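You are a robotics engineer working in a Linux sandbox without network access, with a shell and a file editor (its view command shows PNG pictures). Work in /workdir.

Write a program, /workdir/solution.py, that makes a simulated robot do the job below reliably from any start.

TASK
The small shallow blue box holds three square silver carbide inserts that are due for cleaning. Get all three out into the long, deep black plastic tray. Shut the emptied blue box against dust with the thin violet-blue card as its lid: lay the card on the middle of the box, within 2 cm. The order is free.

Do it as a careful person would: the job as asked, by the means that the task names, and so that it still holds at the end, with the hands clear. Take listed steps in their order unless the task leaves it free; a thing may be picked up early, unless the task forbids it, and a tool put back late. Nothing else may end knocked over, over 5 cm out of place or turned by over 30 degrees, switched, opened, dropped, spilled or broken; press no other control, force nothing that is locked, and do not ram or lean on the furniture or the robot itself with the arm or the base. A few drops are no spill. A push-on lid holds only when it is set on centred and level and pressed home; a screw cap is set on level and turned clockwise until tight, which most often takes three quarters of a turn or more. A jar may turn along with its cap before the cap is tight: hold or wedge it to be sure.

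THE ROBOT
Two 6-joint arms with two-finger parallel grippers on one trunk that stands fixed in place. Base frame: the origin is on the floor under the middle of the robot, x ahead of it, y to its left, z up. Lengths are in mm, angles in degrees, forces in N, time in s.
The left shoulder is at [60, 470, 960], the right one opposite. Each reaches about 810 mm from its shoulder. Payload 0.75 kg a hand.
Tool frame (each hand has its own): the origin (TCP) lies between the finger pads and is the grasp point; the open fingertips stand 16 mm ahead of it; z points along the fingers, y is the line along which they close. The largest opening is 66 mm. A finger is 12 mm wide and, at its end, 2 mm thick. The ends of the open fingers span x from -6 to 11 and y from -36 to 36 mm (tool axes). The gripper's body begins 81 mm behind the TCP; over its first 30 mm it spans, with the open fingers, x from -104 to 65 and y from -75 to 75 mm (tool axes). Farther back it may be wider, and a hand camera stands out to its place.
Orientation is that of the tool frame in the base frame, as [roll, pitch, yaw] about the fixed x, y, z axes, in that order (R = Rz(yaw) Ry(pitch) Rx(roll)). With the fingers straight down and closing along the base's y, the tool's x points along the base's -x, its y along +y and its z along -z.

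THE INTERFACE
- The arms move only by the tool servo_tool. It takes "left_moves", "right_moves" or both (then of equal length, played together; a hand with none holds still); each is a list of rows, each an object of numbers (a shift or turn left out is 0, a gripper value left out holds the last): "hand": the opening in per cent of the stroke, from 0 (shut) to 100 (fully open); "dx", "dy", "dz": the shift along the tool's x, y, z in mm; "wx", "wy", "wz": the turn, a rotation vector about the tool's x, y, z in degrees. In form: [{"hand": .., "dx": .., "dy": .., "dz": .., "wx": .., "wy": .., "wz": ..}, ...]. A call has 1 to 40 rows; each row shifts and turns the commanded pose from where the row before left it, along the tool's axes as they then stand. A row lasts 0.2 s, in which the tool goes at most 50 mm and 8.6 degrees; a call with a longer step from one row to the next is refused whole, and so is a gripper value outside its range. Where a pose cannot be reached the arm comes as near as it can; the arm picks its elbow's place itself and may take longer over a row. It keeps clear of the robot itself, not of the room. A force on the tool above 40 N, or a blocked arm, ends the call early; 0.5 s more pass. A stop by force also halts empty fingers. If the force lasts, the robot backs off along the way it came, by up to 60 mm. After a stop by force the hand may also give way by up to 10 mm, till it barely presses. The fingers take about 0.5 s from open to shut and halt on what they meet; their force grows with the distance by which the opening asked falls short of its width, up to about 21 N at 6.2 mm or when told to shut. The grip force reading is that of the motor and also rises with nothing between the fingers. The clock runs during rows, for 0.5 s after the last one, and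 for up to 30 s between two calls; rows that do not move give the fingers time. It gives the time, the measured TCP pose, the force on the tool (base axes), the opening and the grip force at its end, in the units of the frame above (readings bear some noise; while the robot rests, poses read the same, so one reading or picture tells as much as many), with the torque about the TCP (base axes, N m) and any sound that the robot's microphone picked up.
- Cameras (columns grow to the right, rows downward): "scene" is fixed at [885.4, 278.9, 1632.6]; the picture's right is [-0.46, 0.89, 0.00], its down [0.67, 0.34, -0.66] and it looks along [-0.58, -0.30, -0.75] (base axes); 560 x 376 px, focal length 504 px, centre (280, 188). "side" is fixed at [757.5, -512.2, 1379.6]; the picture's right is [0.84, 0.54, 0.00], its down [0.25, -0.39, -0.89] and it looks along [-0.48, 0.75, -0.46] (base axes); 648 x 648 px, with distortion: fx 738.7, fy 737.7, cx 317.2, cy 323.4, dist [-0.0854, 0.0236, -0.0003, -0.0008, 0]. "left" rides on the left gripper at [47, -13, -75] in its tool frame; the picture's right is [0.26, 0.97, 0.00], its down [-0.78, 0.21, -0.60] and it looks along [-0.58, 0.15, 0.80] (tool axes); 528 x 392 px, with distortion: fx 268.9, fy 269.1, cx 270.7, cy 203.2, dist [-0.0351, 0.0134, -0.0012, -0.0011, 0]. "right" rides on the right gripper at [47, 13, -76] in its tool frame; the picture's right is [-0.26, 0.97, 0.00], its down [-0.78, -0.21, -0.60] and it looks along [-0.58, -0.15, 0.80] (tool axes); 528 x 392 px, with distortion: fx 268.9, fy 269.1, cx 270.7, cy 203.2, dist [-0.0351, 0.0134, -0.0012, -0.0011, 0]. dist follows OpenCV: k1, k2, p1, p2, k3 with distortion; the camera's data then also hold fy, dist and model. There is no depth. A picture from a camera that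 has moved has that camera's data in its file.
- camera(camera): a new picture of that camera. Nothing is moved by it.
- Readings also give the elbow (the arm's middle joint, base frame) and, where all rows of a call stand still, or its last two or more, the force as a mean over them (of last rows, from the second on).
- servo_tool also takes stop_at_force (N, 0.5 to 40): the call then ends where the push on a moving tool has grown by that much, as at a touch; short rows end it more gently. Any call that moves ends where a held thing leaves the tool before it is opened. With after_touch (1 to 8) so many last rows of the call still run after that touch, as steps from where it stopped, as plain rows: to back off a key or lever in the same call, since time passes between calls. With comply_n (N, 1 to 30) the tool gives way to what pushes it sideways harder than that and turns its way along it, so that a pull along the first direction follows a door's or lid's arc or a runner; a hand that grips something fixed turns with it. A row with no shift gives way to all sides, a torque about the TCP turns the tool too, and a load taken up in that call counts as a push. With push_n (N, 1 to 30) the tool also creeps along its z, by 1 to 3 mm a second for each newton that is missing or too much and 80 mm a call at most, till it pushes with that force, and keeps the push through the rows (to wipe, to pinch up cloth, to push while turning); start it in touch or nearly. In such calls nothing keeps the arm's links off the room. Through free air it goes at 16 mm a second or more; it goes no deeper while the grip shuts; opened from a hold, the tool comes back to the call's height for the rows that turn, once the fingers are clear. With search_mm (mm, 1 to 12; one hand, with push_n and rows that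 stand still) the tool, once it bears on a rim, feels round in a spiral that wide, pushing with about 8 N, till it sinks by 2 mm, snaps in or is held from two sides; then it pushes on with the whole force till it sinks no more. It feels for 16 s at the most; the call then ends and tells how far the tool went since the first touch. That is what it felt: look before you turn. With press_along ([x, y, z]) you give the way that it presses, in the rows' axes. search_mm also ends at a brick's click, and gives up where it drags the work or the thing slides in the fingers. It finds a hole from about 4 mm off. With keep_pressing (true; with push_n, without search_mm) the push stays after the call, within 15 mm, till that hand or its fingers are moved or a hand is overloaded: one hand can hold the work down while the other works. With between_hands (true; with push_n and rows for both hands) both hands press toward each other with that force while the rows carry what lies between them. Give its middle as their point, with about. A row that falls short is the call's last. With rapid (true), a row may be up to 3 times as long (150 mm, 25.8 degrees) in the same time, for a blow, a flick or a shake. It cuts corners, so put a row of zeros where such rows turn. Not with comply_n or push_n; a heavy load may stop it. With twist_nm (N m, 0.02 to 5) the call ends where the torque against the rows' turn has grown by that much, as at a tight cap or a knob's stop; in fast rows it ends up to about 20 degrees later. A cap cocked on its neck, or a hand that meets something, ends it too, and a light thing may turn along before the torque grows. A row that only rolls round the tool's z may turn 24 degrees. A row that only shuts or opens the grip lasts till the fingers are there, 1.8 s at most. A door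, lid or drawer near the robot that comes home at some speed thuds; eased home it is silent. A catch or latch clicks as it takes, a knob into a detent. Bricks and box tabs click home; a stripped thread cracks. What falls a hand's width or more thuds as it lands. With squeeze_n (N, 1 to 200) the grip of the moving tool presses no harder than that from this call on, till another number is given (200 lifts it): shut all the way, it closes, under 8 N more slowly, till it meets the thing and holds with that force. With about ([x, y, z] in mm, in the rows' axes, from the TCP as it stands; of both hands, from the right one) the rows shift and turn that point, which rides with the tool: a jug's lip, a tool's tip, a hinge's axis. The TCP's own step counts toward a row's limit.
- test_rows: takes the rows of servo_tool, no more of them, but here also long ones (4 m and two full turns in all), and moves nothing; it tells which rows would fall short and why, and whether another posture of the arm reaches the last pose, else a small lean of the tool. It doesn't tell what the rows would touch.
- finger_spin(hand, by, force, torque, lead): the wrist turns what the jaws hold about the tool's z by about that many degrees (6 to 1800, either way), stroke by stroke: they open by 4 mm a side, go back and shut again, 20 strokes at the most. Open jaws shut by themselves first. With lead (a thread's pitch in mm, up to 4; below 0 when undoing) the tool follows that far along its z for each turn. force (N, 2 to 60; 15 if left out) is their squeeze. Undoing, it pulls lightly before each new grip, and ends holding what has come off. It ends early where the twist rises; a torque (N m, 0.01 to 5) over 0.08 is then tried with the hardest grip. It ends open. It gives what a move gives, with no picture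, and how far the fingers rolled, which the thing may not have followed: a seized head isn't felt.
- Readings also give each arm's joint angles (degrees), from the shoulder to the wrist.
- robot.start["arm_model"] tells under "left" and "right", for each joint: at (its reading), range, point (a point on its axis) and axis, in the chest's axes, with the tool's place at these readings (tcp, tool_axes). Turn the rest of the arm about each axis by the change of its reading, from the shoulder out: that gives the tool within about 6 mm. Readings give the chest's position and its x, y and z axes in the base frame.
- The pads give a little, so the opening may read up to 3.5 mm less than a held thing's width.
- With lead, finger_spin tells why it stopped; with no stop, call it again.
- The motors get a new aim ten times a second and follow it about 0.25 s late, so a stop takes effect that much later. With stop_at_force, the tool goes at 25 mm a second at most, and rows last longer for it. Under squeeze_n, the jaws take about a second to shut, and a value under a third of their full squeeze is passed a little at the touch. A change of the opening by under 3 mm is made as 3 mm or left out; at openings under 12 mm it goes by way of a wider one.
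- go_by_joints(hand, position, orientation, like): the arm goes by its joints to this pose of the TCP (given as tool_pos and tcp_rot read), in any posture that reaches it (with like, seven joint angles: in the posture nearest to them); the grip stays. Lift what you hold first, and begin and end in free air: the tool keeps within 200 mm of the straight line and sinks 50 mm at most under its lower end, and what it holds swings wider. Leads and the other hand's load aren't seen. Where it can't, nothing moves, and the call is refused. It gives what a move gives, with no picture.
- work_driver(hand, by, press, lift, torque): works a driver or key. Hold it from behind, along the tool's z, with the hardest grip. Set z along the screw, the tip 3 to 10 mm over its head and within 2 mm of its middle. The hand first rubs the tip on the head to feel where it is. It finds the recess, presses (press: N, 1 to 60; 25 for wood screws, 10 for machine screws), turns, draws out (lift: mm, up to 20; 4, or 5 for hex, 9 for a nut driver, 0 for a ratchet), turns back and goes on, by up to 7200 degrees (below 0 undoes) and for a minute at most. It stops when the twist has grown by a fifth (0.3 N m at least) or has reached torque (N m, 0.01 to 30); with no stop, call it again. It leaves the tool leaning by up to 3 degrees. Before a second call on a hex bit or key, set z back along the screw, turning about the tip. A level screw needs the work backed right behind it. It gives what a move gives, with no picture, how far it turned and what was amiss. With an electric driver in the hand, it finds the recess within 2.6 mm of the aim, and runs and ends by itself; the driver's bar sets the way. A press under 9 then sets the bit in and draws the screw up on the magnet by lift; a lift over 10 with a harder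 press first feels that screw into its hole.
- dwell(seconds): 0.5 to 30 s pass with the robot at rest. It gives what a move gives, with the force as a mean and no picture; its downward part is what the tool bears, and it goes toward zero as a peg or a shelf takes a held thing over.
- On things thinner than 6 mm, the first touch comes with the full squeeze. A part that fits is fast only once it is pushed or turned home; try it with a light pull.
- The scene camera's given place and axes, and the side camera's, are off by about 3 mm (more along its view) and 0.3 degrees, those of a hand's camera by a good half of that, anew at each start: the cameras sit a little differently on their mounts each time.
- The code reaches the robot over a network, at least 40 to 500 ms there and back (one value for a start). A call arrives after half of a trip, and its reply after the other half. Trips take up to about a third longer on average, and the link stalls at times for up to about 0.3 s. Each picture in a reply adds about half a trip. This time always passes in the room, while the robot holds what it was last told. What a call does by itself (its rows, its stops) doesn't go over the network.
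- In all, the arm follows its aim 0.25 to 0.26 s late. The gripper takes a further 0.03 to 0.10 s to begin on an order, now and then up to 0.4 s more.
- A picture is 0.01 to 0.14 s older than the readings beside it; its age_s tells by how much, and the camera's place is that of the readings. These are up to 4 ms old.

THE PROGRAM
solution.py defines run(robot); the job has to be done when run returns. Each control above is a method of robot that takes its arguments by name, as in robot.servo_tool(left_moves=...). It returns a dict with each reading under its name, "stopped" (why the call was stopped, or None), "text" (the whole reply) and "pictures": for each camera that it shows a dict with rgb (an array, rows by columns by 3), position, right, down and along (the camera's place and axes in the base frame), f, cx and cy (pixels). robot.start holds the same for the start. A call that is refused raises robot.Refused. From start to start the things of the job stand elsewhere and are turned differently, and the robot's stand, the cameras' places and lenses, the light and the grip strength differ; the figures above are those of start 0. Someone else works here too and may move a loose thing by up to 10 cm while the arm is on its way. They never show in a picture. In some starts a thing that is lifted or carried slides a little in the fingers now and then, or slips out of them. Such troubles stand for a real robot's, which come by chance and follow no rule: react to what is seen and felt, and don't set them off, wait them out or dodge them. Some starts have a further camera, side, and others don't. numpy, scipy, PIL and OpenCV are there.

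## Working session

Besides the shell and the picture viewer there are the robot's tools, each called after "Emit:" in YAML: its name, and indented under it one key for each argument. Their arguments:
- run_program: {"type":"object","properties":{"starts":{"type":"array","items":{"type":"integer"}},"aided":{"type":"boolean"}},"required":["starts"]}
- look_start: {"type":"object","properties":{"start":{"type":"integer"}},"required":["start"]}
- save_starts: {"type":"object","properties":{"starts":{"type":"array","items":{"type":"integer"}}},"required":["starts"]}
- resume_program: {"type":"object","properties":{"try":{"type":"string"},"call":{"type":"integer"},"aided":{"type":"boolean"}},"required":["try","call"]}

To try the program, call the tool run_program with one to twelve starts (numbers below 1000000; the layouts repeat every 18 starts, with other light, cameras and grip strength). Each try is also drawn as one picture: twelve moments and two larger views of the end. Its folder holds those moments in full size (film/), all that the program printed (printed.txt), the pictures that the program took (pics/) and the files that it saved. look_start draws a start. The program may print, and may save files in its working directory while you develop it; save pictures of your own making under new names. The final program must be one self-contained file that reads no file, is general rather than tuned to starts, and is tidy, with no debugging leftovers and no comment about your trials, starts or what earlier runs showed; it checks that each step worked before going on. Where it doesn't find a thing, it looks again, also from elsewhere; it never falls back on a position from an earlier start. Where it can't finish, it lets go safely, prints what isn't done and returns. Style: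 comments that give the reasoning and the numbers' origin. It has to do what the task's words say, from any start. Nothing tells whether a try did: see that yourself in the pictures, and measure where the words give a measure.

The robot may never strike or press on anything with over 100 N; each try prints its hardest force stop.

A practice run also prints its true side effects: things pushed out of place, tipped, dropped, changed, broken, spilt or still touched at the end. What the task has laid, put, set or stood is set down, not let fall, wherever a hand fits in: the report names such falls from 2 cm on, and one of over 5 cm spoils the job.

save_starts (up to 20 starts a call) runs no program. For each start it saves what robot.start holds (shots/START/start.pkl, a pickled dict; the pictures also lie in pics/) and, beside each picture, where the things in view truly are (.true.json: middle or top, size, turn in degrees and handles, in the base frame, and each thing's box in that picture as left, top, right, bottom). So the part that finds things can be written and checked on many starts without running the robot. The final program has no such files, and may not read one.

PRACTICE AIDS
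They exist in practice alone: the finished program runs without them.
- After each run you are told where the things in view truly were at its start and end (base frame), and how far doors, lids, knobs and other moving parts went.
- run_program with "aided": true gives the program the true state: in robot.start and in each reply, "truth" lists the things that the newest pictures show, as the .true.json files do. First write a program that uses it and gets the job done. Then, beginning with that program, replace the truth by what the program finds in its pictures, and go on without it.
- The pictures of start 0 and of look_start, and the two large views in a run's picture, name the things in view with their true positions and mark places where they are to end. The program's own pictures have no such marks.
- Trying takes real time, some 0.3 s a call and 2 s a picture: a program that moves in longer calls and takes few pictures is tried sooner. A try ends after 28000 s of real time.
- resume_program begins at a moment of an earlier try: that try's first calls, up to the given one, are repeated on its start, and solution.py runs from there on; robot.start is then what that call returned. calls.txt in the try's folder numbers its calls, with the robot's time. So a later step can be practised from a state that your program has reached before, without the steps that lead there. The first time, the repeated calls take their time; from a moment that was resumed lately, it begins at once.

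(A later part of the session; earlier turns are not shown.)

```bash
cd /workdir && sed -n 296,400p src/f_job.py
```

```text
        if hold is None or hold.shortfall > 3 or np.linalg.norm(by) < 3:
            return False
        self.rest_on(thing, hold, see)
        # A leaning card sinks as it slides. Aiming 5 mm too deep keeps a few newtons on the tips.
        sink = max(thing.foot[2] - self.bench, 0) / 2 * (thing.kind is CARD)
        self.arm.drive(self.arm.pose().shifted(by - sink * UP), 20, press=5.0)
        self.arm.go(self.arm.pose().approach(25), 5, 40)
        return True

    def make_room(self, thing, blocker, distance, obstacles):
        """Slide the box or the card away from what is in the gripper's way."""
        if thing.kind is BOX:
            distance = min(distance, BOX_PLAY - self.box_slid)
        if not self.slide(thing, away_from(blocker, thing, distance), self.see_flat, obstacles):
            raise Trouble("no room for the fingers at the %s" % thing.kind.name)
        self.box_slid += distance * (thing.kind is BOX)

    def see_flat(self, thing):
        """The box or the card measured anew from close by."""
        if not self.measure(self.arm.look(), thing.kind):
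            raise Trouble("the %s is no longer under the hand" % thing.kind.name)
        return self.things[thing.kind]

    # -- the inserts

    def inserts_on(self, view, ground, middle, reach):
        """The inserts round a middle in the box or, with ground None, on the bench."""
        if ground is BOX:
            return find_inserts(view, self.box, np.r_[middle[:2], self.bench + WALL], reach)
        # One may lie right against the box or the tray. So box and card are left out by their colours,
        # and of the tray only what is at least 6 mm within its outline.
        view.hidden = self.arm.covered.copy()
        view.hidden[cv2.dilate(np.maximum(view.evidence(BOX), view.evidence(CARD)), np.ones((5, 5))) > 0] = 1
        view.hide(self.tray.to_base(TRAY.hull * [1 - 12 / TRAY.length, 1 - 12 / TRAY.width, 1]), 0)
        return find_inserts(view, None, np.r_[middle[:2], self.bench], reach)

    def inserts_in_box(self):
        """Look into the box. Each arm has its own errors, so the tray beside it must be measured by the same arm."""
        view = self.visit(BOX)
        if self.tray_seen_by is not self.arm:
            self.visit_tray()
            view = self.visit(BOX)
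        # Whatever isn't blue in the box is an insert.
        found = self.inserts_on(view, BOX, self.box.foot, BOX.length / 2)
        self.in_box = len(found)
        return found

    def strays(self):
        """Look for an insert that has slipped onto the bench, round the box and the tray."""
        self.visit_tray()
        for x, y in ((0, 0), (-90, 0), (90, 0), (0, 90), (0, -90), (-90, 90), (90, 90), (-90, -90), (90, -90)):
            point = self.box.to_base([x, y, 0])
            for insert in sure(self.inserts_on(self.look_from(point, 120), None, point, 90)):
                # The room round it is judged best from one and the same picture.
                view = self.look_from(insert.foot)
                self.measure_tray(view)
                self.measure(view, BOX)
                found = self.inserts_on(view, None, insert.foot, 30)
                found = sure(found) or [other for other in found if other.distance(insert) < 10][:1]
                if found:
                    return found
        return []

    def see_in_box(self, insert):
        """An insert measured anew from close by. A turn of the wrist can shift all by 10 mm: the box tells how."""
        view, place = self.arm.look(), self.box.to_own(insert.foot)
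        if not self.measure(view, BOX):
            raise Trouble("the box is no longer under the hand")
        expected = Thing(INSERT, self.box.to_base(place), insert.yaw)
        # Where a finger or a wall hides it, the pinch will tell if it is there.
        return same_insert(self.inserts_on(view, BOX, expected.foot, 30), expected, 8) or expected

    def see_on_bench(self, insert):
        """The same on the bench."""
        return same_insert(self.inserts_on(self.arm.look(), None, insert.foot, 30), insert, 14) or insert

    def plan_insert(self, inserts):
        """Of these inserts the one with the most room round it: its hold, itself and what may be in the way."""
        plans = []
        for insert in inserts:
            obstacles = [other for other in inserts if other is not insert] + list(self.things.values())
            hold = best_hold(self.arm, insert, insert_holds(self.misses_at(insert)), obstacles)
            if hold:
                plans.append((hold, insert, obstacles))
        if not plans:
            raise Trouble("no insert is within reach")
        return min(plans, key=lambda plan: plan[0].cost)

    def draw(self, insert, obstacles):
        """Draw an insert that is hemmed in toward the middle of the box."""
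        like_box = lambda thing: Thing(INSERT, thing.foot, self.box.yaw)
        hold = best_hold(self.arm, like_box(insert), drawing_holds(insert, self.box, obstacles), [self.tray, self.card])
        dbg('draw', insert, self.box.to_own(insert.foot), hold, hold and hold.stroke)  # DEV
        if hold is None:
            raise Trouble("no room for the fingers at the insert")
        if hold.shortfall > 3:
            return self.make_room(self.box, hold.blocker, hold.shortfall + 5, obstacles + [insert])
        self.rest_on(like_box(insert), hold, lambda thing: like_box(self.see_in_box(thing)))
        self.arm.grip(hold.opening - hold.stroke, squeeze_n=200)
        self.arm.grip(self.arm.opening + 4)
        self.arm.go(self.arm.pose().approach(25), 5, 40)

    def take_from_box(self, inserts):
        hold, insert, obstacles = self.plan_insert(inserts)
        if hold.shortfall <= 3:
```

```bash
cd /workdir && cat src/d_arm.py
```

```text
# ---------------------------------------------------------------- the arms

class Pose:
    """The place of TIP, the heading of the tool's x, and a level rotation vector that tilts the hand."""

    def __init__(self, tip, yaw, tilt=(0, 0, 0)):
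        self.tip, self.yaw, self.tilt = np.array(tip, float), float(yaw), np.array(tilt, float)
        self.axes = turn(self.tilt) @ np.column_stack([heading(yaw), heading(yaw - 90), -UP])

    @classmethod
    def of(cls, tip, axes):
        axis = np.cross(-UP, axes[:, 2])
        tilt = unit(axis) * np.degrees(np.arccos(np.clip(-axes[2, 2], -1, 1)))
        x = turn(-tilt) @ axes[:, 0]
        return cls(tip, np.degrees(np.arctan2(x[1], x[0])), tilt)

    def shifted(self, by):
        return Pose(self.tip + by, self.yaw, self.tilt)

    def at_height(self, z):
        return self.shifted(UP * (z - self.tip[2]))

    def backed(self, height):
        """The pose drawn back along the fingers till the tip is this much higher."""
        return self.shifted(self.axes[:, 2] * height / self.axes[2, 2])

    def approach(self, height):
        """A pose this high on the way down to this one. The fingers taper, so the way along them has
        the most room; only the last 10 mm, where the floor is felt for, are straight down."""
        return self.shifted(min(height, 10) * UP).backed(max(height - 10, 0))

    def toward(self, other, share, swing):
        """The pose this share of the way to another, with a turn by `swing` in all."""
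        return Pose(self.tip + share * (other.tip - self.tip), self.yaw + share * swing,
                    self.tilt + share * (other.tilt - self.tilt))

    def distance(self, other):
        return np.linalg.norm((self.tip - other.tip)[:2])

    def to_base(self, points):
        return self.tip + points @ self.axes.T


class Chain:
    """Kinematics of one arm's six turning joints, from the robot's own arm model."""

    def __init__(self, start, side):
        model = start["arm_model"][side]
        chest, frame = np.array(start["chest position"]), np.array(start["chest axes"])
        self.used = [i for i, (low, high) in enumerate(model["range"]) if high > low]
        self.rest = np.array(model["at"])[self.used]
        self.range = np.array(model["range"])[self.used]
        self.points = np.array(model["point"])[self.used] @ frame + chest
        self.hinges = np.array(model["axis"])[self.used] @ frame
        self.tcp = np.array(model["tcp"]) @ frame + chest
        self.axes = Rotation.from_matrix((np.array(model["tool_axes"]) @ frame).T).as_matrix()
        shoulder, elbow, wrist = self.points[[1, 2, 4]]
        self.shoulder, self.hand_length = shoulder, np.linalg.norm(self.tcp - wrist)
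        self.stretch = np.linalg.norm(elbow - shoulder) + np.linalg.norm(wrist - elbow)

    def forward(self, joints):
        """The TCP's place and axes, and each joint's point and axis."""
        rotation, shift, points, hinges = np.eye(3), np.zeros(3), [], []
        for point, hinge, angle in zip(self.points, self.hinges, joints - self.rest):
            points.append(rotation @ point + shift)
            hinges.append(rotation @ hinge)
            step = turn(hinge * angle)
            shift, rotation = shift + rotation @ (point - step @ point), rotation @ step
        return rotation @ self.tcp + shift, rotation @ self.axes, np.array(points), np.array(hinges)

    def inverse(self, tcp, axes, near):
        """Joint angles for a pose, found by damped Newton steps from a posture near it."""
        joints = np.array(near, float)
        for _ in range(50):
            place, rotation, points, hinges = self.forward(joints)
            error = np.r_[tcp - place, turn_of(axes @ rotation.T)]
            if np.abs(error).max() < 0.005:
                break
            slope = np.vstack([np.radians(np.cross(hinges, place - points)).T, hinges.T])
            step = np.linalg.solve(slope.T @ slope + 1e-3 * np.eye(6), slope.T @ error)
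            joints += step * min(1.0, 15 / max(np.abs(step).max(), 1e-9))
        return joints


class Arm:
    """One arm, steered in joint space so that each joint's friction can be made up for."""

    # Friction holds a joint short of its aim. These are the leads that it needs going down and going
    # up, measured with slow sweeps; each free move improves them, within 0.6 degrees.
    LEADS = np.array([(-0.12, -1.9, -0.35, -0.05, -0.25, -0.25), (0.15, 0.4, 0.25, 0.15, 0.25, 0.15)])
    # Errors that shift the fingertips by under 0.4 mm aren't worth a new aim.
    SMALL = np.array([0.04, 0.08, 0.06, 0.12, 0.1, 0.3])
    SHOULDER = np.eye(6)[1]
    # The straighter the elbow, the more of the joints' friction shows as force; under 40 degrees that
    # alone can pass the 40 N that stop a move. This much spare reach keeps it bent by 45.
    EASY = 30.0

    def __init__(self, robot, side):
        self.robot, self.side = robot, side
        self.sign = 1 if side == "left" else -1
        self.chain = Chain(robot.start, side)
        self.lead = self.LEADS.copy()
        self.skew = np.eye(3)       # turns the read orientation into the true one
        self.levelled = False
        self.mounts = []            # (weight, place, axes) of the camera in the tool frame
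        self.covered = None         # the pixels that the fingers covered in its last picture
        self.read(robot.start)
        self.aim = self.joints.copy()

    def read(self, reply):
        self.angles = reply[self.side + "_joint angles"]
        self.tcp = np.array(reply[self.side + "_tool_pos"], float)
        self.axes = Rotation.from_euler("xyz", reply[self.side + "_tcp_rot"], degrees=True).as_matrix()
        self.opening = reply[self.side + "_opening"]
        self.joints = self.chain.inverse(self.tcp, self.axes, np.array(self.angles)[self.chain.used])

    def pose(self):
        axes = self.skew @ self.axes
        return Pose.of(self.tcp + axes @ TIP, axes)

    # -- what the arm can reach

    def bearing(self, point):
        return np.degrees(np.arctan2(*(point - self.chain.shoulder)[1::-1]))

    def twist(self, pose):
        """About the angle that the last joint needs: 0 with the tool's x toward the shoulder."""
        return wrap(pose.yaw - 180 - self.bearing(pose.tip), 360)

    def swing(self, start, goal):
        """The turn from one pose to another by way of the last joint's middle, which keeps it off its stops."""
        return self.twist(goal) - self.twist(start) + self.bearing(goal.tip) - self.bearing(start.tip)

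    def spare(self, pose):
        """How much farther the wrist could go with the elbow still bent by 26 degrees."""
        wrist = pose.tip - pose.axes @ TIP - self.chain.hand_length * self.skew.T @ pose.axes[:, 2]
        return self.chain.stretch * np.cos(np.radians(13)) - np.linalg.norm(wrist - self.chain.shoulder)

    def joints_for(self, pose, near):
        return self.chain.inverse(pose.tip - pose.axes @ TIP, self.skew.T @ pose.axes, near)

    def reaches(self, pose):
        if self.spare(pose) < 0:
            return False
        # Start from a half-bent arm that points at the pose.
        joints = self.joints_for(pose, np.array([-self.bearing(pose.tip), 35, 65, 0, 80, self.twist(pose)]))
        return np.all((joints > self.chain.range[:, 0] + 4) & (joints < self.chain.range[:, 1] - 4))

    def leaned(self, pose, spare):
        """The pose, with the fingers pointing outward as much as is needed to reach it with this much to spare."""
        outward = heading(self.bearing(pose.tip) - 90)
        for extra in range(50):
            tried = Pose(pose.tip, pose.yaw, pose.tilt + extra * outward)
            if self.spare(tried) >= spare:
                return tried
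        raise Trouble("the %s arm can't reach (%.0f, %.0f, %.0f)" % (self.side, *pose.tip))

    def vantage(self, point, height):
        """A pose from which the camera sees a point, and 60 mm round it, just ahead of the fingertips.

        The camera goes on the side away from the shoulder, where leaning the hand for more reach
        turns its view down onto the work. 20 degrees are kept from the last joint's stop.
        """
        bearing = self.bearing(point)
        yaw = -self.sign * max(90, 20 - self.sign * bearing)
        for lean in range(0, 45, 3):
            pose = Pose(point + 22 * heading(yaw), yaw, lean * heading(bearing - 90)).backed(height)
            if self.spare(pose) > self.EASY:
                break
        return pose

    # -- moving

    def send(self, aims, rest, opening=None, **options):
        """Play joint aims as rows of servo_tool, then stand still for `rest` rows."""
        rows = []
        tcp, axes = self.chain.forward(self.aim)[:2]
        for aim in aims:
            next_tcp, next_axes = self.chain.forward(aim)[:2]
            rotation = turn_of(axes.T @ next_axes)
            # A change of lead can make a step longer than a row may be (50 mm, 8.6 degrees).
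            parts = int(max(np.linalg.norm(next_tcp - tcp) / 48, np.linalg.norm(rotation) / 8.4)) + 1
            for part in range(parts):
                shift = (axes @ turn(rotation * part / parts)).T @ (next_tcp - tcp) / parts
                rows.append(dict(zip(("dx", "dy", "dz", "wx", "wy", "wz"), map(float, np.r_[shift, rotation / parts]))))
            tcp, axes, self.aim = next_tcp, next_axes, aim
        rows += [{"dx": 0.0} for _ in range(rest)]
        if opening is not None:
            rows[0]["hand"] = float(np.clip(100 * opening / STROKE, 0, 100))
        for first in range(0, len(rows), 40):
            try:
                reply = self.robot.servo_tool(**{self.side + "_moves": rows[first:first + 40]}, **options)
                self.read(reply)
                reason = reply["stopped"]
            except self.robot.Refused as refusal:
                reason = str(refusal)
            if reason:
                self.rebase()
                raise Trouble("a move didn't finish: " + reason)

    def rebase(self):
        """Rows count from the commanded pose, which a stop leaves unknown: command one outright."""
        tcp, axes = self.tcp + 5 * UP, self.axes
        try:
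            reply = self.robot.go_by_joints(hand=self.side, position=tcp.tolist(), like=list(self.angles),
                                            orientation=Rotation.from_matrix(axes).as_euler("xyz", degrees=True).tolist())
        except self.robot.Refused:
            self.aim = self.joints.copy()
            return
        self.read(reply)
        self.aim = self.joints.copy() if reply["stopped"] else self.chain.inverse(tcp, axes, self.joints)

    def drive(self, pose, speed, opening=None, press=0.0):
        """One straight move at `speed` mm/s; to press on something, it is aimed that much lower all the way."""
        start, pose = self.pose().shifted(-press * UP), pose.shifted(-press * UP)
        swing = self.swing(start, pose)
        count = 1 + int(max(np.linalg.norm(pose.tip - start.tip) / (0.2 * speed),
                            (abs(swing) + np.linalg.norm(pose.tilt - start.tilt)) / 7))
        spare = np.clip(min(self.spare(start), self.spare(pose)) - 1, 0, self.EASY)
        wanted, aim, aims = self.joints, self.aim, []
        expected, way = self.joints.copy(), np.zeros(6, int)
        for share in np.arange(1, count + 1) / count:
            wanted = self.joints_for(self.leaned(start.toward(pose, share, swing), spare), wanted)
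            moves = np.abs(wanted - expected) > self.SMALL
            way[moves] = np.sign(wanted - expected)[moves]
            expected[moves] = wanted[moves]
            aim = np.where(moves, wanted + np.where(way > 0, self.lead[1], self.lead[0]), aim)
            aims.append(aim)
        self.send(aims, 2, opening)
        # Friction explains no lag of 2 degrees beyond the leads: then the robot has changed its commanded pose.
        if np.any(np.abs(self.aim - self.joints - self.LEADS.mean(0)) > 2 + np.ptp(self.LEADS, axis=0) / 2):
            dbg('   DESYNC', self.aim - self.joints)  # DEV
            self.rebase()
        elif not press:
            for joint in np.flatnonzero(way):
                self.lead[int(way[joint] > 0), joint] += 0.5 * (expected[joint] - self.joints[joint])
            self.lead = np.clip(self.lead, self.LEADS - 0.6, self.LEADS + 0.6)

    def go(self, pose, within=5.0, speed=150.0, opening=None):
        """Move through free air till the readings put the tip this near the pose (twice that in height)."""
        for _ in range(5):
            self.drive(pose, speed, opening)
            error = self.pose().tip - pose.tip
            if np.linalg.norm(error * [1, 1, 0.5]) < within:
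                break
            # Friction leaves the tip a few millimetres high at most.
            if error[2] > within + 12:
                raise Trouble("the hand has come down on something")

    def grip(self, opening, **options):
        self.send([], 4, opening, **options)

    def ease(self, lead=0.3, rest=2):
        """Take load off the tip after a touch. Between its two leads, friction keeps the shoulder where it is."""
        self.send([self.aim + min(self.joints[1] + lead - self.aim[1], 0) * self.SHOULDER], rest)

    def lower(self, floor, depth):
        """Let the tip down from just above `floor` till it bears lightly, or is `depth` below that.

        The force reading is mostly friction, so the touch is told from the tip's staying behind.
        Only the shoulder turns: the other joints stay put, and with them the tip's place. Going
        down it mostly lags under 0.6 degrees, so 0.9 without the tip sinking is a touch of a few
        newtons. Stretched out it can stick for 1 degree: a touch well above the floor must bear more.
        """
        level, shoulder = self.pose().tip[2], self.joints[1]
        per_mm = np.degrees(1 / np.linalg.norm((self.tcp - self.chain.shoulder)[:2]))
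        # Where no touch is wanted (a depth below 0), the first step stops short and the others are finer.
        stride = 2.0 if depth > 0 else 0.8
        step = shoulder + 0.2 + per_mm * max(level - floor + 3 * min(depth, 0), 0) - self.aim[1]
        for _ in range(25):
            self.send([self.aim + step * self.SHOULDER], 2)
            step, z = stride * per_mm, self.pose().tip[2]
            dbg('      lower z-floor %.1f' % (z - floor), self.pose().tip[:2], 'lag %.2f %.2f' % (self.aim[1] - shoulder, self.aim[1] - self.joints[1]))  # DEV
            if z < floor - depth:
                break
            if z < level - 0.7:
                level, shoulder = z, self.joints[1]
            elif self.aim[1] - shoulder > (0.9 if z < floor + 2.5 else 1.7):
                return True
        return False

    # -- the hand camera

    def look(self, empty=True):
        """A picture from the hand camera, placed by the calibrated mount and the known skew."""
        view = View(self.robot.camera(camera=self.side)["pictures"][self.side])
        view.position, view.axes = self.axes.T @ (view.position - self.tcp), self.axes.T @ view.axes
        if empty and self.opening > 18:
            share = calibrate(view, self.opening)
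            if share > 0.5:
                # A wide opening measures the camera's distance best.
                self.mounts.append(((share * self.opening) ** 2, view.position, view.axes))
        if self.mounts:
            weights, places, axes = zip(*self.mounts)
            view.position = np.average(places, 0, weights)
            view.axes = Rotation.from_matrix(axes).mean(weights).as_matrix()
        for side in (-1, 1):
            finger = on_finger(FINGER, self.opening, side)
            view.hide(np.vstack(finger[:2]), 1)
            view.hide(np.vstack([*finger[1:], on_finger(SLIDE, self.opening, side)]), 2)
        self.covered = view.hidden.copy()
        axes = self.skew @ self.axes
        view.position, view.axes = self.tcp + axes @ view.position, axes @ view.axes
        return view

    def level_by(self, view, thing):
        """Fit a thing in this arm's view, and take from a good fit the hand's true tilt.

        The readings are up to 6 degrees off at first; later that changes by about a degree with the posture.
        """
        spread = 0.7 if self.levelled else 4.0
        fitted, correction = refine(view, thing, self.tcp, height=8.0, tilt=spread)
        dbg('    fit', fitted, '%.2f/%.2f' % (thing.score, fitted.score), turn_of(correction @ self.skew))  # DEV
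        if fitted.score < GOOD_FIT or np.linalg.norm(turn_of(correction)) > 3 + 2 * spread:
            return Thing(thing.kind, thing.foot, thing.yaw)
        self.skew, self.levelled = correction @ self.skew, True
        view.position, view.axes = self.tcp + correction @ (view.position - self.tcp), correction @ view.axes
        return fitted

    def hide_in(self, view):
        """Mark this arm, as a row of 80 mm cubes and the gripper's hull, as covering part of a fixed camera's picture."""
        points = self.chain.forward(self.joints)[2]
        cube = 40 * np.array(np.meshgrid(*[(-1, 1)] * 3)).reshape(3, -1).T
        for a, b in zip(points[[0, 2, 4]], points[[2, 4, 5]]):
            for centre in np.linspace(a, b, 10):
                view.hide(centre + cube, 1)
        view.hide(self.pose().to_base(np.vstack([finger_points(self.opening), BODY, BODY - 40 * UP])), 3)
```

```bash
cd /workdir && cat src/e_plan.py src/c_finger.py
```

```text
# ---------------------------------------------------------------- planning

# Room that the gripper should keep from each thing: its measuring error and the arm's, together.
MARGIN = {TRAY: 6.0, BOX: 3.0, CARD: 3.0, INSERT: 3.5}
# From an insert's middle, how far the open fingers extend at each thing's height, that margin included.
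ROOM = {TRAY: 45.0, BOX: 28.0, CARD: 20.0, INSERT: 20.0}
LEANS = range(-35, 36, 5)
# The least distance between the middles of two inserts in the tray: half a width and half a diagonal.
APART = 18.0


class Hold:
    """How the hand stands to a thing, its fingertips down on the level of the thing's underside.

    It is turned from the thing's length, leaned about the closing line (so that both fingers still
    reach the floor), rolled about the tool's x, shifted along the tool's x and y, and perhaps raised.
    """

    def __init__(self, opening, turned, lean, roll=0.0, shift=(0.0, 0.0), cost=0.0, raised=0.0, stroke=0.0):
        self.opening, self.turned, self.lean, self.roll, self.shift = opening, turned, lean, roll, shift
        self.raised, self.stroke, self.cost = raised, stroke, cost + 0.003 * lean ** 2
        self.shortfall, self.blocker = 0.0, None

    def pose(self, thing):
        yaw = thing.yaw + self.turned
        x, y = heading(yaw), heading(yaw - 90)
        rise = TIP_HALF_WIDTH * abs(np.sin(np.radians(self.lean))) + self.opening / 2 * abs(np.sin(np.radians(self.roll)))
        return Pose(thing.foot + self.shift[0] * x + self.shift[1] * y + (rise + self.raised) * UP, yaw, self.lean * y + self.roll * x)

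    def __repr__(self):  # DEV
        return 'hold(op %g turn %g lean %g roll %g shift %s up %g cost %.1f short %.1f %s)' % (self.opening, self.turned, self.lean, self.roll, np.round(self.shift, 1), self.raised, self.cost, self.shortfall, self.blocker and self.blocker.kind.name)  # DEV


def clearance(pose, points, thing, walls_only=False):
    """Least distance from a thing to points that ride with the hand; below 0, how deep they are in it.

    Fingers that reach into the box or the tray must stay within its walls. The gripper's body may
    stand out over them, and there only the walls themselves count.
    """
    points = pose.to_base(points)
    beside = thing.outside(points)
    if thing.kind in (BOX, TRAY) and thing.outside(pose.tip) < 0:
        beside = np.maximum(beside, -beside - WALL) if walls_only else -beside - WALL
        if walls_only:
            # A wall could slip between the points, which are 6 mm apart: one so near it has to be above it.
            beside[beside < 3] = -np.inf
    above = points[:, 2] - thing.foot[2] - thing.kind.height
    return np.where((beside > 0) & (above > 0), np.hypot(beside, above), np.maximum(beside, above)).min()


def price(missing):
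    """The cost of missing room: a millimetre is a small risk, several are a sure touch."""
    return max(missing, 0) + 0.4 * max(missing, 0) ** 2


def best_hold(arm, thing, holds, obstacles):
    """The cheapest hold that the arm reaches, missing room costing the most. None if it reaches none."""
    best, twist = None, arm.twist(arm.pose())
    for hold in sorted(holds, key=lambda hold: hold.cost):
        if best and hold.cost > best.cost:
            break
        pose = hold.pose(thing)
        spare = min(arm.spare(pose), arm.spare(pose.approach(50)))
        # A nearly straight elbow is to be avoided, and a long turn of the wrist is a detour.
        hold.cost += 0.004 * max(arm.EASY - spare, 0) ** 2 + 0.01 * abs(arm.twist(pose) - twist)
        if spare < 0 or (best and hold.cost > best.cost):
            continue
        for other in obstacles:
            missing = MARGIN[other.kind] - clearance(pose, finger_points(hold.opening), other)
            if other.kind is TRAY:
                # The body passes over the rim, where a sideways error costs only about half as much room.
                missing = max(missing, MARGIN[TRAY] / 2 - clearance(pose, BODY, other, walls_only=True))
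            hold.cost += price(missing)
            if missing > hold.shortfall:
                hold.shortfall, hold.blocker = missing, other
        if (not best or hold.cost < best.cost) and arm.reaches(pose):
            best = hold
    return best


def insert_holds(failed):
    """Ways to pinch an insert by two sides, with 4 mm beside each finger or, in a tight spot, 2.5.

    `failed` tells how the hand was turned to it where a pinch didn't hold: the other two sides are then preferred.
    """
    for gap, turned, lean, roll, shift in product((4, 2.5), (0, 90, 180, 270), LEANS, (0, 3, -3), (0, 2, -2, 4, -4)):
        cost = 0.12 * shift ** 2 + 0.6 * (4 - gap) + 0.3 * abs(roll)
        cost += 2 * sum(abs(wrap(angle - turned, 180)) < 45 for angle in failed)
        # A leaned finger bears with its lower corner, about 1 mm from its middle for each 7 degrees.
        yield Hold(INSERT.width + 2 * gap, turned, lean, roll, (shift + lean / 7, 0), cost)


def sliding_holds(kind):
    """Ways to rest the shut fingertips on a thing's top, or the box's floor, up to a quarter of its width off its middle."""
    shifts, top = kind.width * np.array([0, 0.24, -0.24]), WALL if kind is BOX else kind.height
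    for turned, lean, along, side in product(range(0, 360, 45 if kind is INSERT else 90), LEANS, shifts, shifts):
        yield Hold(0, turned, lean, shift=(along + lean / 7, side), cost=3 * np.hypot(along, side) / kind.width, raised=top)


def away_from(blocker, thing, distance):
    """The shift that takes a thing straight away from another."""
    return distance * unit(np.array([np.subtract(*blocker.outside(thing.foot + [step, -step])) for step in np.eye(3)]))


def crowding(insert, shifts, obstacles):
    """The room that an insert lacks, after each of these straight shifts, to be pinched at any heading."""
    paths, lacking = insert.foot + np.linspace(0, shifts, 20), np.zeros(len(shifts))
    for other in obstacles:
        gaps = other.outside(paths)[..., None]
        if other.kind is BOX and other.outside(insert.foot) < 0:
            # Within the box, the nearer end wall and the nearer long wall each count.
            gaps = np.array([BOX.length, BOX.width]) / 2 - WALL - np.abs(other.to_own(paths)[..., :2])
        lacking += np.maximum(ROOM[other.kind] - gaps[-1], 0).sum(-1)
        # On the way, it and a fingertip need about 0.6 of that room; where it has less, it mustn't come nearer.
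        lacking[np.any(gaps.min(0) < np.minimum(gaps[0] - 0.5, 0.6 * ROOM[other.kind]), -1)] = np.inf
    return lacking


def way_out(arm, insert, obstacles, least_x):
    """A short shift, not away from the arm, that brings a hemmed-in insert on the bench into the open."""
    shifts = level_grid(np.zeros(3), 80, 4).reshape(-1, 3)
    ends = insert.foot + shifts
    cost = 0.1 * np.linalg.norm(shifts, axis=1) + 0.04 * np.linalg.norm(ends - arm.chain.shoulder, axis=1)
    cost[ends[:, 0] < min(least_x, insert.foot[0])] = np.inf
    return shifts[(cost + crowding(insert, shifts, obstacles)).argmin()]


def drawing_holds(insert, box, obstacles):
    """Ways to draw an insert across the box by shutting the fingers; they are turned from the box's length.

    A fingertip that rests on the insert would take the light box along. So the other finger backs
    the long wall toward which it goes, from outside and at first 5 mm off.
    """
    insert, place, lengths = Thing(INSERT, insert.foot, box.yaw), box.to_own(insert.foot), np.arange(8, 33, 4)
    for side, slant in product((1, -1), range(-30, 31, 10)):
        way = heading(90 * side + slant)
        lacking = crowding(insert, np.outer(lengths, heading(box.yaw + 90 * side + slant)), obstacles) + 0.1 * lengths
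        # Aslant, the backing finger meets the wall with its edge, which at the rim is 8 mm from its middle.
        span = (side * BOX.width / 2 - place[1]) / way[1] + 8 * abs(way[0] / way[1]) + 5
        if np.isinf(lacking.min()) or abs(place[0] + span * way[0]) > BOX.length / 2 - 5:
            continue
        # The resting finger's inner face is up to 4 mm ahead of the insert's middle, for room at the wall behind.
        for sign, lean, ahead in product((1, -1), LEANS, (1, 4)):
            turned, opening = 90 * (side + sign) + slant, span - ahead
            resting = Hold(0, turned, lean, shift=(lean / 7, sign * ahead), raised=INSERT.height)
            missing = MARGIN[BOX] - clearance(resting.pose(insert), finger_points(0), box)
            if opening < STROKE and missing < MARGIN[BOX]:
                yield Hold(opening, turned, lean, shift=(lean / 7, sign * (ahead + opening / 2)), raised=INSERT.height,
                           cost=lacking.min() + price(missing) + 0.2 * ahead + 0.1 * abs(slant),
                           stroke=5 + lengths[lacking.argmin()])


def drop_holds(taken, here, lean_now):
    """Ways to reach the tray's floor, not far from `here` and clear of the `taken` places along it.

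    For more reach the hand may also roll, about where it passes the rim. Where it doesn't fit in
    even so, it stops 8 mm above the floor.
    """
    rolls = (0, 7, -7, 14, -14, 20, -20)
    for along, turned, lean, roll, side, raised in product(range(-95, 96, 5), (0, 180), LEANS, rolls, (0, 5, -5), (0, 8)):
        gap = min((abs(along - place) for place in taken), default=np.inf)
        if gap > APART:
            shift = (along if turned == 0 else -along, side - (TRAY.height - WALL) * np.tan(np.radians(roll)))
            # At the lean at which it was taken, the insert lands flat.
            cost = 0.008 * abs(along - here) + 0.05 * abs(side) + 0.04 * abs(lean - lean_now) + 0.008 * roll ** 2
            yield Hold(INSERT.width + 7, turned, lean, roll, shift, cost + 0.02 * max(32 - gap, 0) ** 2 + 0.7 * raised, raised)


def card_holds(lean, along):
    """The card is too long for the jaws, so it is taken across its width, at best at its middle."""
    return [Hold(64, turned, lean, shift=(along + lean / 10, 0), cost=0.002 * along ** 2) for turned in (0, 180)]


def low_route(arm, start, goal, points, tray):
    """Poses that carry these points (tool axes) from start to goal at low height, round the tray.

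    None if no way with one corner keeps clear.
    """
    def room(a, b):
        swing = arm.swing(a, b)
        shares = np.linspace(0, 1, 2 + int((a.distance(b) + abs(swing)) / 15))
        return min(clearance(a.toward(b, share, swing), points, tray) for share in shares)

    needed = min(12.0, room(start, start) - 1, room(goal, goal) - 1)
    middle = (start.tip + goal.tip) / 2
    corners = [Pose(tip, goal.yaw, goal.tilt) for tip in level_grid(middle, 120, 15).reshape(-1, 3)]
    corners.sort(key=lambda corner: corner.distance(start) + corner.distance(goal))
    return next(([corner, goal] for corner in corners if min(room(start, corner), room(corner, goal)) >= needed), None)


# ---------------------------------------------------------------- the gripper

# Three edges of a fingertip that the hand camera sees against the work, triangulated from its
# pictures at several openings. Tool frame, with y counted outward from half the opening.
TIP_EDGES = np.array([[[7.8, 0.0, 16.0], [-2.0, 0.0, 16.0]],
                      [[-2.0, 0.0, 16.0], [-12.8, 3.0, -14.0]],
                      [[13.8, 15.2, -14.0], [7.8, 2.05, 16.0]]])
# The finger's corners at its tip, its knee and its root, in the same frame.
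FINGER = np.array([[[7.8, 0, 16], [-2, 0, 16], [-2, 2, 16], [7.8, 2, 16]],
                   [[17, 4, -28], [-18, 4, -28], [-18, 21, -28], [17, 21, -28]],
                   [[27, 4, -52], [-27, 4, -52], [-27, 27, -52], [27, 27, -52]]], float)
# The finger's slide and the rail behind it, which fill the lower corners of the hand camera's pictures.
SLIDE = np.array([[22, 45, -45], [-90, 20, -60], [-90, 120, -60], [0, 120, -45]], float)

# The middle between the two fingertips' ends: the point by which the hand is steered.
TIP = np.array([2.9, 0.0, 16.0])
TIP_HALF_WIDTH = 4.9
STROKE = 66.0
# The gripper's rail, its middle, the camera and the housing opposite, within the given envelope
# (x from -104 to 65, y within 75): x from, x to, half width, z of the underside.
BODY_PARTS = ((-25, 25, 75, -78), (-30, 30, 50, -78), (40, 65, 25, -70), (-104, -30, 22, -81))
# Points round these parts, at their undersides and 15 and 30 mm farther back.
BODY = np.vstack([np.linspace(a, b, 2 + int(np.abs(np.subtract(a, b)).max() / 6)) + (z - back) * UP - TIP
                  for (low, high, half, z), back in product(BODY_PARTS, (0, 15, 30))
                  for a, b in pairwise([(low, half, 0), (high, half, 0), (high, -half, 0), (low, -half, 0), (low, half, 0)])])


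def on_finger(points, opening, side):
    """Tool-frame places of finger points, for the finger on the tool's +y (side 1) or -y (side -1)."""
    return (points + [0, opening / 2, 0]) * [1, side, 1]


@cache
def finger_points(opening):
    """Points on the fingers' surface, from TIP along the tool's axes, close enough to check clearances."""
    rings = [FINGER[0] + share * (FINGER[1] - FINGER[0]) for share in (0, 0.05, 0.15, 0.27, 0.4, 0.6, 0.8)]
    rings += [FINGER[1] + share * (FINGER[2] - FINGER[1]) for share in (0, 0.25, 0.5, 0.75, 1)]
    rings += [FINGER[2] - [0, 0, back] for back in (8, 16)]
    rings = np.array(rings)
    finger = np.vstack([rings, (rings + np.roll(rings, 1, axis=1)) / 2]).reshape(-1, 3)
    return np.vstack([on_finger(finger, opening, -1), on_finger(finger, opening, 1)]) - TIP


def tip_edge_points(opening):
    """Points along the tip edges of both fingers, each with a second one a little farther along."""
    shares = np.linspace(0.12, 0.88, 10)[:, None]
    points, ahead = [], []
    for side in (-1, 1):
        for a, b in on_finger(TIP_EDGES, opening, side):
            points.append(a + shares * (b - a))
            ahead.append(points[-1] + 0.01 * side * (b - a))
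    return np.vstack(points), np.vstack(ahead)


def calibrate(view, opening):
    """Shift and turn a view, given in the tool frame, till the fingertips lie on their edges.

    Returns the share of edge points that fit, on the finger where it is lower.
    """
    image = -view.smooth.max(2)
    points, ahead = tip_edge_points(opening)
    normals = -edge_normals(view, points, ahead)
    # The mount is known to about 2 mm, which is 6 px: first find the best shift within 15 px.
    shifts = level_grid(np.zeros(3), 15, 1).reshape(-1, 1, 3)[..., :2]
    pixels = view.project(points) + shifts
    fall = sample(image, pixels - 2 * normals) - sample(image, pixels + 2 * normals)
    shift = shifts[np.clip(fall, -50, 50).sum(1).argmax()]
    moved = lambda x, p: (p - view.position - x[:3]) @ turn(x[3:]) + view.position
    x = np.zeros(6)
    for reach in (6, 3, 2):
        edges, height = find_edges(image, view.project(moved(x, points)) + shift, normals, reach)
        use, shift = height > 15, 0
        if use.sum() < 20:
            return 0.0
        x, error = fit_edges(lambda v: view.project(moved(v, points[use])), np.zeros(6),
                             np.array([4, 4, 4, 0.2, 0.2, 0.2]), x, edges[use], normals[use])
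    view.position, view.axes = view.position + x[:3], turn(x[3:]) @ view.axes
    use[use] = error < 0.7
    return use.reshape(2, -1).mean(1).min()
```

```bash
cd /workdir && cat src/b_vision.py
```

```text
# ---------------------------------------------------------------- the things

class Kind:
    """Outer measures of a thing, and the convex hull that gives its outline in a picture."""

    def __init__(self, name, length, width, height, corner, sides_show=True):
        self.name, self.length, self.width, self.height, self.corner = name, length, width, height, corner
        top = rounded_outline(length, width, corner, height)
        self.hull = np.vstack([top - sides_show * height * UP, top])
        self.rim = np.linspace(top, np.roll(top, 1, axis=0), 12).reshape(-1, 3)
        self.period = 90 if length == width else 180


# Measures of the things, with corner radii read off close-up pictures.
BOX = Kind("box", 85.0, 60.0, 16.0, 4.0)
TRAY = Kind("tray", 250.0, 108.0, 69.0, 16.0)
CARD = Kind("card", 96.0, 54.0, 4.0, 0.5)
INSERT = Kind("insert", 15.0, 15.0, 2.4, 0.1, sides_show=False)
WALL = 4.0          # the floors of box and tray are this thick, and their walls no thicker
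ROUGH = 20.0        # a fixed camera and a hand's may differ by this much on a thing's place


class Thing:
    """A thing standing level: the middle of its underside and the heading of its length."""

    def __init__(self, kind, foot, yaw, score=0.0):
        self.kind, self.foot, self.yaw, self.score = kind, np.array(foot, float), float(yaw), score

    def to_base(self, points):
        return np.asarray(points, float) @ turn(UP * self.yaw).T + self.foot

    def to_own(self, points):
        return (np.asarray(points, float) - self.foot) @ turn(UP * self.yaw)

    def corners(self):
        return self.to_base(self.kind.hull)

    def outside(self, points):
        """Level distance from the thing's outline; below 0 within it."""
        k = self.kind
        beyond = np.abs(self.to_own(points)[..., :2]) - [k.length / 2 - k.corner, k.width / 2 - k.corner]
        return np.linalg.norm(np.maximum(beyond, 0), axis=-1) + np.minimum(beyond.max(-1), 0) - k.corner

    def distance(self, other):
        return np.linalg.norm((self.foot - other.foot)[:2])

    def agrees_with(self, other):
        return self.distance(other) < ROUGH and abs(wrap(self.yaw - other.yaw, self.kind.period)) < 7

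    def shifted(self, by):
        return Thing(self.kind, self.foot + by, self.yaw, self.score)

    def at_height(self, z):
        return self.shifted(UP * (z - self.foot[2]))

    def turned_like(self, other):
        """The same thing, told by that one of its equal headings which is nearest to the other's."""
        return Thing(self.kind, self.foot, other.yaw + wrap(self.yaw - other.yaw, self.kind.period), self.score)

    def __repr__(self):
        return "%s at (%.1f, %.1f, %.1f), turned %.1f" % (self.kind.name, *self.foot, self.yaw)


# ---------------------------------------------------------------- seeing

class View:
    """A picture with its camera. `hidden` marks the pixels where something known stands in the way."""

    def __init__(self, picture):
        self.rgb = np.ascontiguousarray(picture["rgb"], np.uint8)
        self.position = np.array(picture["position"], float)
        axes = np.column_stack([picture["right"], picture["down"], picture["along"]])
        self.axes = Rotation.from_matrix(axes).as_matrix()
        self.focal = np.array([picture["f"], picture.get("fy", picture["f"])], float)
        self.centre = np.array([picture["cx"], picture["cy"]], float)
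        self.dist = np.array(picture.get("dist", np.zeros(5)), float)
        self.smooth = cv2.GaussianBlur(self.rgb.astype(np.float32), (0, 0), 0.7)
        self.hidden = np.zeros(self.rgb.shape[:2], np.uint8)
        # The bench's brightness. Where its red is overexposed, its blue tells it: red is about 1.35 times that.
        red, _, blue = cv2.split(self.smooth)
        self.bright = np.percentile(np.maximum(self.smooth.max(2), 1.35 * blue * (red > 250)), 98)

    def project(self, points):
        local = (np.asarray(points, float) - self.position) @ self.axes
        depth = np.maximum(local[..., 2], 1.0)
        x, y = local[..., 0] / depth, local[..., 1] / depth
        # The lens polynomial holds only within the picture, whose corners lie at r^2 = 1.7 at most.
        r2 = np.minimum(x * x + y * y, 2.0)
        k1, k2, p1, p2, k3 = self.dist
        gain = 1 + r2 * (k1 + r2 * (k2 + r2 * k3))
        xy = np.clip(x * y, -1, 1)
        u = x * gain + 2 * p1 * xy + p2 * (r2 + 2 * np.minimum(x * x, r2))
        v = y * gain + 2 * p2 * xy + p1 * (r2 + 2 * np.minimum(y * y, r2))
        return np.stack([u, v], -1) * self.focal + self.centre

    def in_front(self, points):
        """Corners of the points' convex hull, cut off 10 mm ahead of the camera: nothing behind it has a pixel."""
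        depth = (points - self.position) @ self.axes[:, 2] - 10
        ahead = depth > 0
        share = depth[ahead, None] / (depth[ahead, None] - depth[~ahead])
        cuts = points[ahead, None] + share[..., None] * (points[~ahead] - points[ahead, None])
        return np.vstack([points[ahead], cuts.reshape(-1, 3)])

    def hide(self, points, margin):
        """Mark the convex hull of these points, grown by a margin in pixels, as hidden."""
        pixels = self.project(self.in_front(points))
        if len(pixels):
            hull = cv2.convexHull(pixels.astype(np.int32))
            cv2.fillConvexPoly(self.hidden, hull, 1)
            cv2.polylines(self.hidden, [hull], True, 1, 2 * margin + 1)

    def shows(self, pixels):
        """Which of an array (rows, columns, 2) of pixel places are in the picture and not hidden."""
        return sample((self.hidden == 0).astype(np.float32), pixels) > 0.99

    def evidence(self, kind):
        """For each pixel: 1 has the thing's colour, -1 has not, 0 may be something in front of it."""
        hue, saturation, value = cv2.split(cv2.cvtColor(self.smooth, cv2.COLOR_RGB2HSV))
        # Under the room's lights the box has a hue of 212 to 217 degrees and the card of 236 to 261.
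        blue = (hue > 195) & (hue < 226) & (saturation > 0.27) & (value > 35)
        violet = (hue > 228) & (hue < 285) & (saturation > 0.13) & (value > 60)
        # The tray and the robot mostly have a quarter of the bench's brightness. The tray's floor, lit
        # by the bench, reaches 0.6 of it, as shadows do. Only dark wood has a saturation over 0.55.
        share = value / self.bright
        dark = (share < 0.62) & ~blue & ~violet
        if kind is TRAY:
            votes = np.where(dark & (saturation * value < 0.5 * value + 3), np.clip((0.55 - share) / 0.15, 0, 1), -1.0)
        else:
            votes = np.where(dark, 0.0, -1.0)
            patches = cv2.morphologyEx((blue if kind is BOX else violet).astype(np.uint8), cv2.MORPH_OPEN, np.ones((3, 3)))
            # Filling each patch's hull counts the inserts as part of the box.
            for contour in cv2.findContours(patches, cv2.RETR_EXTERNAL, cv2.CHAIN_APPROX_SIMPLE)[0]:
                cv2.fillConvexPoly(votes, cv2.convexHull(contour), 1.0)
        return (votes * (self.hidden == 0)).astype(np.float32)

    def contrast(self, kind, ground=None, log=False):
        """A grey picture in which a thing is bright against its ground: the box, the tray or (None) the bench.

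        On the log scale, in per cent, a contrast is the same in the hand's shadow and at any exposure.
        """
        if kind is TRAY:
            # Brightness tells the rim from shadows on the bench, and colour from dark wood beside it.
            value = self.smooth.max(2)
            value = np.where(self.evidence(TRAY) >= 0, value, np.maximum(value, 0.6 * self.bright))
            return cv2.GaussianBlur(-100 * np.log(value + 10), (0, 0), 0.7)
        if kind is CARD and ground is BOX:
            return 50 * cv2.GaussianBlur(self.evidence(CARD), (0, 0), 0.7)
        on_bench = kind is INSERT and ground is None
        red, _, blue = cv2.split(100 * np.log(self.smooth + 10) if log or on_bench else self.smooth)
        if on_bench:
            # Silver has no colour, unlike the bench and the box that it may lie against.
            return -np.abs(blue - red)
        if ground is TRAY:
            return blue
        return red - blue / 2 if ground is BOX else blue - red


def sample(image, pixels):
    """Values of an image at an array (rows, columns, 2) of pixel places; 0 outside it."""
    return cv2.remap(image, np.clip(pixels, -9000, 9000).astype(np.float32), None, cv2.INTER_LINEAR)


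def level_grid(middle, reach, step):
    """Points of a level square grid round a middle; x grows with the column and y with the row."""
    ticks = step * np.arange(-np.ceil(reach / step), np.ceil(reach / step) + 1)
    x, y = np.meshgrid(ticks, ticks)
    return np.stack([x, y, 0 * x], -1) + middle


def stencils(kind, yaw, step, band, hole=0.0):
    """Weights for the mean over a thing's footprint, and for the mean over a band round it."""
    grid = level_grid(np.zeros(3), np.hypot(kind.length, kind.width) / 2 + band, step)
    distance = Thing(kind, np.zeros(3), yaw).outside(grid)
    inner = np.clip(0.5 - distance / step, 0, 1)
    ring = np.clip(0.5 + (band - distance) / step, 0, 1) - inner
    inner *= np.linalg.norm(grid, axis=-1) >= hole
    return inner / inner.sum(), ring / ring.sum()


def footprint_votes(views, kind, grid, levels=(0, 1)):
    """The pictures' evidence that each grid point lies under a thing.

    That is so only if both the point and the one at the thing's height fall within its outline, so
    the lesser vote of the two levels gives the footprint without any smear from perspective.
    """
    votes = 0
    for view in views:
        evidence = view.evidence(kind)
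        votes += np.min([sample(evidence, view.project(grid + UP * level * kind.height)) for level in levels], 0)
    return np.clip(votes, -1, 1)


def locate(views, guess, reach, swing=90, levels=(0, 1)):
    """The best fit of a thing within `reach` and `swing` degrees of a guess; its score is the share seen."""
    kind = guess.kind
    step = kind.width / 30
    grid = level_grid(guess.foot, reach + 0.75 * kind.length, step)
    allowed = (np.abs(grid - guess.foot).max(-1) <= reach).astype(np.uint8)
    votes = footprint_votes(views, kind, grid, levels)
    # The thing's colour may occur round it, but another colour can't on it: that counts the more.
    inside, around = np.minimum(votes, 2.5 * votes), np.maximum(votes, 0)
    # Where only a part shows, many places fit alike; a slight pull then keeps the guess.
    pull = 0.03 * np.linalg.norm(grid - guess.foot, axis=-1) / reach

    def best_at(yaw):
        inner, ring = stencils(kind, yaw, step, 5 * step)
        scores = cv2.filter2D(inside, -1, inner) - cv2.filter2D(around, -1, ring) - pull
        _, score, _, (column, row) = cv2.minMaxLoc(scores, allowed)
        return Thing(kind, grid[row, column], yaw, score)

    best = lambda yaws: max(map(best_at, yaws), key=lambda thing: thing.score)
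    rough = best(guess.yaw + np.arange(-90, 90, 10)).yaw if swing > 10 else guess.yaw
    return best(rough + np.linspace(-1, 1, 9) * min(swing, 6))


def contradicted(view, thing):
    """The share of a thing's visible footprint, its border left out, where another colour shows."""
    grid = level_grid(thing.foot, 0.6 * thing.kind.length, thing.kind.width / 30)
    votes = footprint_votes([view], thing.kind, grid)[thing.outside(grid) < -0.06 * thing.kind.width]
    return (votes < -0.5).sum() / max((np.abs(votes) > 0.5).sum(), 1)


def find_edges(image, pixels, normals, reach):
    """From each pixel, the steepest fall of the image along its normal: its place and its height."""
    offsets = np.arange(-reach, reach + 0.01, 0.25)
    line = pixels[:, None] + normals[:, None] * offsets[None, :, None]
    fall = sample(image, line - normals[:, None]) - sample(image, line + normals[:, None])
    peak = fall.max(1)
    # The centroid of the peak's upper part places the edge to about a tenth of a pixel.
    weight = np.maximum(fall - 0.6 * peak[:, None], 0) * (np.abs(offsets - offsets[fall.argmax(1), None]) < 2)
    shift = (weight * offsets).sum(1) / np.maximum(weight.sum(1), 1e-6)
    return pixels + normals * shift[:, None], peak


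def fit_edges(project, start, spread, guess, edges, normals):
    """Parameters that bring projected points onto their edges, held to `start` within `spread`."""
    x = guess.copy()
    misfit = lambda values: ((project(values) - edges) * normals).sum(1)
    for _ in range(5):
        error = misfit(x)
        slope = np.column_stack([(misfit(x + d) - error) / 0.01 for d in 0.01 * np.eye(len(x))])
        # Cauchy weights drop false edges. Neighbouring points share their errors, so each is
        # trusted to a pixel only.
        weight = 1 / (1 + (error / max(0.4, 1.5 * np.median(np.abs(error)))) ** 2)
        normal = slope.T @ (slope * weight[:, None]) + np.diag(spread ** -2.0)
        x -= np.linalg.solve(normal, slope.T @ (weight * error) + (x - start) / spread ** 2)
    return x, np.abs(misfit(x))


def edge_normals(view, points, ahead):
    """Normals in the picture of edges that run from each point toward the one ahead of it."""
    along = view.project(ahead) - view.project(points)
    return along[:, ::-1] * [1, -1] / np.maximum(np.linalg.norm(along, axis=1, keepdims=True), 1e-9)


def outline_points(view, corners):
    """Points about 3 px apart along the outline of a convex body, with outward normals in the picture."""
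    corners = view.in_front(corners)
    pixels = view.project(corners)
    ring = cv2.convexHull(pixels.astype(np.float32), returnPoints=False).ravel() if len(pixels) else []
    points, ahead = [np.zeros((0, 3))], [np.zeros((0, 3))]
    for a, b in zip(ring, np.roll(ring, -1)):
        length = np.linalg.norm(pixels[b] - pixels[a])
        if length > 8:
            shares = np.linspace(0, 1, min(int(length / 3), 150) + 2)[1:-1, None]
            points.append(corners[a] + shares * (corners[b] - corners[a]))
            ahead.append(points[-1] + 0.001 * (corners[b] - corners[a]))
    return np.vstack(points), edge_normals(view, np.vstack(points), np.vstack(ahead))


# A fit is believed when this share of the visible outline lies on edges.
GOOD_FIT = 0.6


def refine(view, thing, pivot, place=30.0, height=0.01, tilt=0.01, reaches=(10, 6, 3, 2), ground=None):
    """Fit a thing's outline to its edges in one picture, held to the guess within the given spreads.

    The thing stands level, so any tilt that the fit needs is an error in the hand's read
    orientation. Returns the thing, whose score is the share of its visible outline that was found,
    and the turn about the pivot that puts the view right.
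    """
    image = view.contrast(thing.kind, ground)
    start = np.r_[thing.foot, thing.yaw, 0, 0]
    spread = np.array([place, place, height, place / 2, tilt, tilt])

    def as_seen(x, own):
        return (Thing(thing.kind, x[:3], x[3]).to_base(own) - pivot) @ turn([x[4], x[5], 0]) + pivot

    x = start.copy()
    for reach in reaches:
        points, normals = outline_points(view, as_seen(x, thing.kind.hull))
        if len(points) < 12:
            break
        own = Thing(thing.kind, x[:3], x[3]).to_own((points - pivot) @ turn([x[4], x[5], 0]).T + pivot)
        edges, fall = find_edges(image, view.project(points), normals, reach)
        visible = view.shows(edges[:, None] + normals[:, None] * [[-3], [3]]).all(1)
        use = visible & (fall > 8)
        if use.sum() < 12:
            break
        x, error = fit_edges(lambda v: view.project(as_seen(v, own[use])), start, spread, x, edges[use], normals[use])
    else:
        # Inserts show whole; of the larger things a part will do.
        least = 0.8 if thing.kind is INSERT else 0.1 if thing.kind is TRAY else 0.35
        share = (error < reaches[-1] / 2).sum() / max(visible.sum(), least * len(points))
        return Thing(thing.kind, x[:3], x[3], share), turn([x[4], x[5], 0])
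    return Thing(thing.kind, thing.foot, thing.yaw), np.eye(3)


def fit_insert(view, guess, ground):
    """An insert's place from the edges of its upper face; the guess, with no score, where these don't fit.

    Its sides are bevelled, so upside down it shows a face of 13 mm. The fit takes that for a greater
    distance, and is then brought back along the line of sight.
    """
    fitted, _ = refine(view, guess, view.position, height=40.0, reaches=(5, 3, 2), ground=ground)
    eye = view.position - INSERT.height * UP
    scale = (guess.foot[2] - eye[2]) / (fitted.foot[2] - eye[2])
    insert = Thing(INSERT, eye + scale * (fitted.foot - eye), fitted.yaw, fitted.score)
    dbg('        scale %.2f' % scale)  # DEV
    if fitted.score > GOOD_FIT and 0.75 < scale < 1.15 and insert.distance(guess) < 4:
        return insert
    return Thing(INSERT, guess.foot, guess.yaw)


# An insert stands out by about 70 % in the box or the tray and 25 % on the bench; over a third of that must show.
LEAST_CONTRAST = {BOX: 25, TRAY: 25, None: 9}


def find_inserts(view, ground, middle, reach):
    """The inserts within reach of a middle, on the floor of the box or the tray or (ground None) on the bench.

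    Those with no score stand out like an insert, but their outline doesn't fit: they may lie aslant, or be something else.
    """
    kind = ground and ground.kind
    step = 0.75
    grid = level_grid(middle, reach + INSERT.length, step)
    pixels = view.project(grid + UP * INSERT.height)
    seen = view.shows(pixels)
    if ground:
        seen &= ground.outside(grid) < -WALL / 2
    allowed = seen & (np.abs(grid - middle).max(-1) <= reach)
    if not allowed.any():
        return []
    image = sample(view.contrast(INSERT, kind, log=True), pixels)
    blank = np.median(image[seen])
    image[~seen] = blank
    # The stencils leave out the countersunk hole, 9 mm across, through which the ground shows.
    weights = {yaw: np.subtract(*stencils(INSERT, yaw, step, 2.0, 4.5)) for yaw in range(0, 90, 10)}

    def best_at(yaw):
        _, score, _, (column, row) = cv2.minMaxLoc(cv2.filter2D(image, -1, weights[yaw]), allowed.astype(np.uint8))
        return Thing(INSERT, grid[row, column], yaw, score)

    found = []
    for _ in range(12):
        best = max(map(best_at, weights), key=lambda thing: thing.score)
        if best.score < LEAST_CONTRAST[kind]:
            break
        # Inserts may touch: blanking this one lets its neighbour stand out.
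        image[best.outside(grid) < 0.5] = blank
        allowed &= best.outside(grid) > 4
        found.append(fit_insert(view, best, kind))
        dbg('      cand', best, round(best.score), '->', found[-1].foot, round(found[-1].yaw), round(found[-1].score, 2))  # DEV
    return found


def sure(inserts):
    return [insert for insert in inserts if insert.score > GOOD_FIT]


def same_insert(found, expected, within):
    """Of the inserts found, the one that is this near to an expected one; None if there is none."""
    near = [insert for insert in found if insert.distance(expected) < within]
    return min(sure(near) or near, key=expected.distance).turned_like(expected) if near else None


def fit_tray(view, guess, pivot):
    """The tray's rim in a view from above it, near a guess.

    Shadows and dark things beside the rim make false edges, and a single fit may settle on them.
    Only the true place fits on both sides at once, so the best of several starts is taken; of
    nearly equal ones, the nearest to the guess.
    """
    rough = locate([view], guess, 30, 6)
    starts = [Thing(TRAY, near.to_base([0, side, 0]), guess.yaw + swing)
              for near, side, swing in product((guess, rough), (0, 5, -5), (0, 3, -3))]
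    # From so near, the hand's own errors of height and tilt show, and the fit must allow for them.
    fits = [refine(view, start, pivot, place=5.0, height=4.0, tilt=0.7, reaches=(12, 7, 4, 3))[0] for start in starts]
    return max(fits, key=lambda fit: fit.score - 0.008 * fit.distance(guess)).at_height(guess.foot[2])
```

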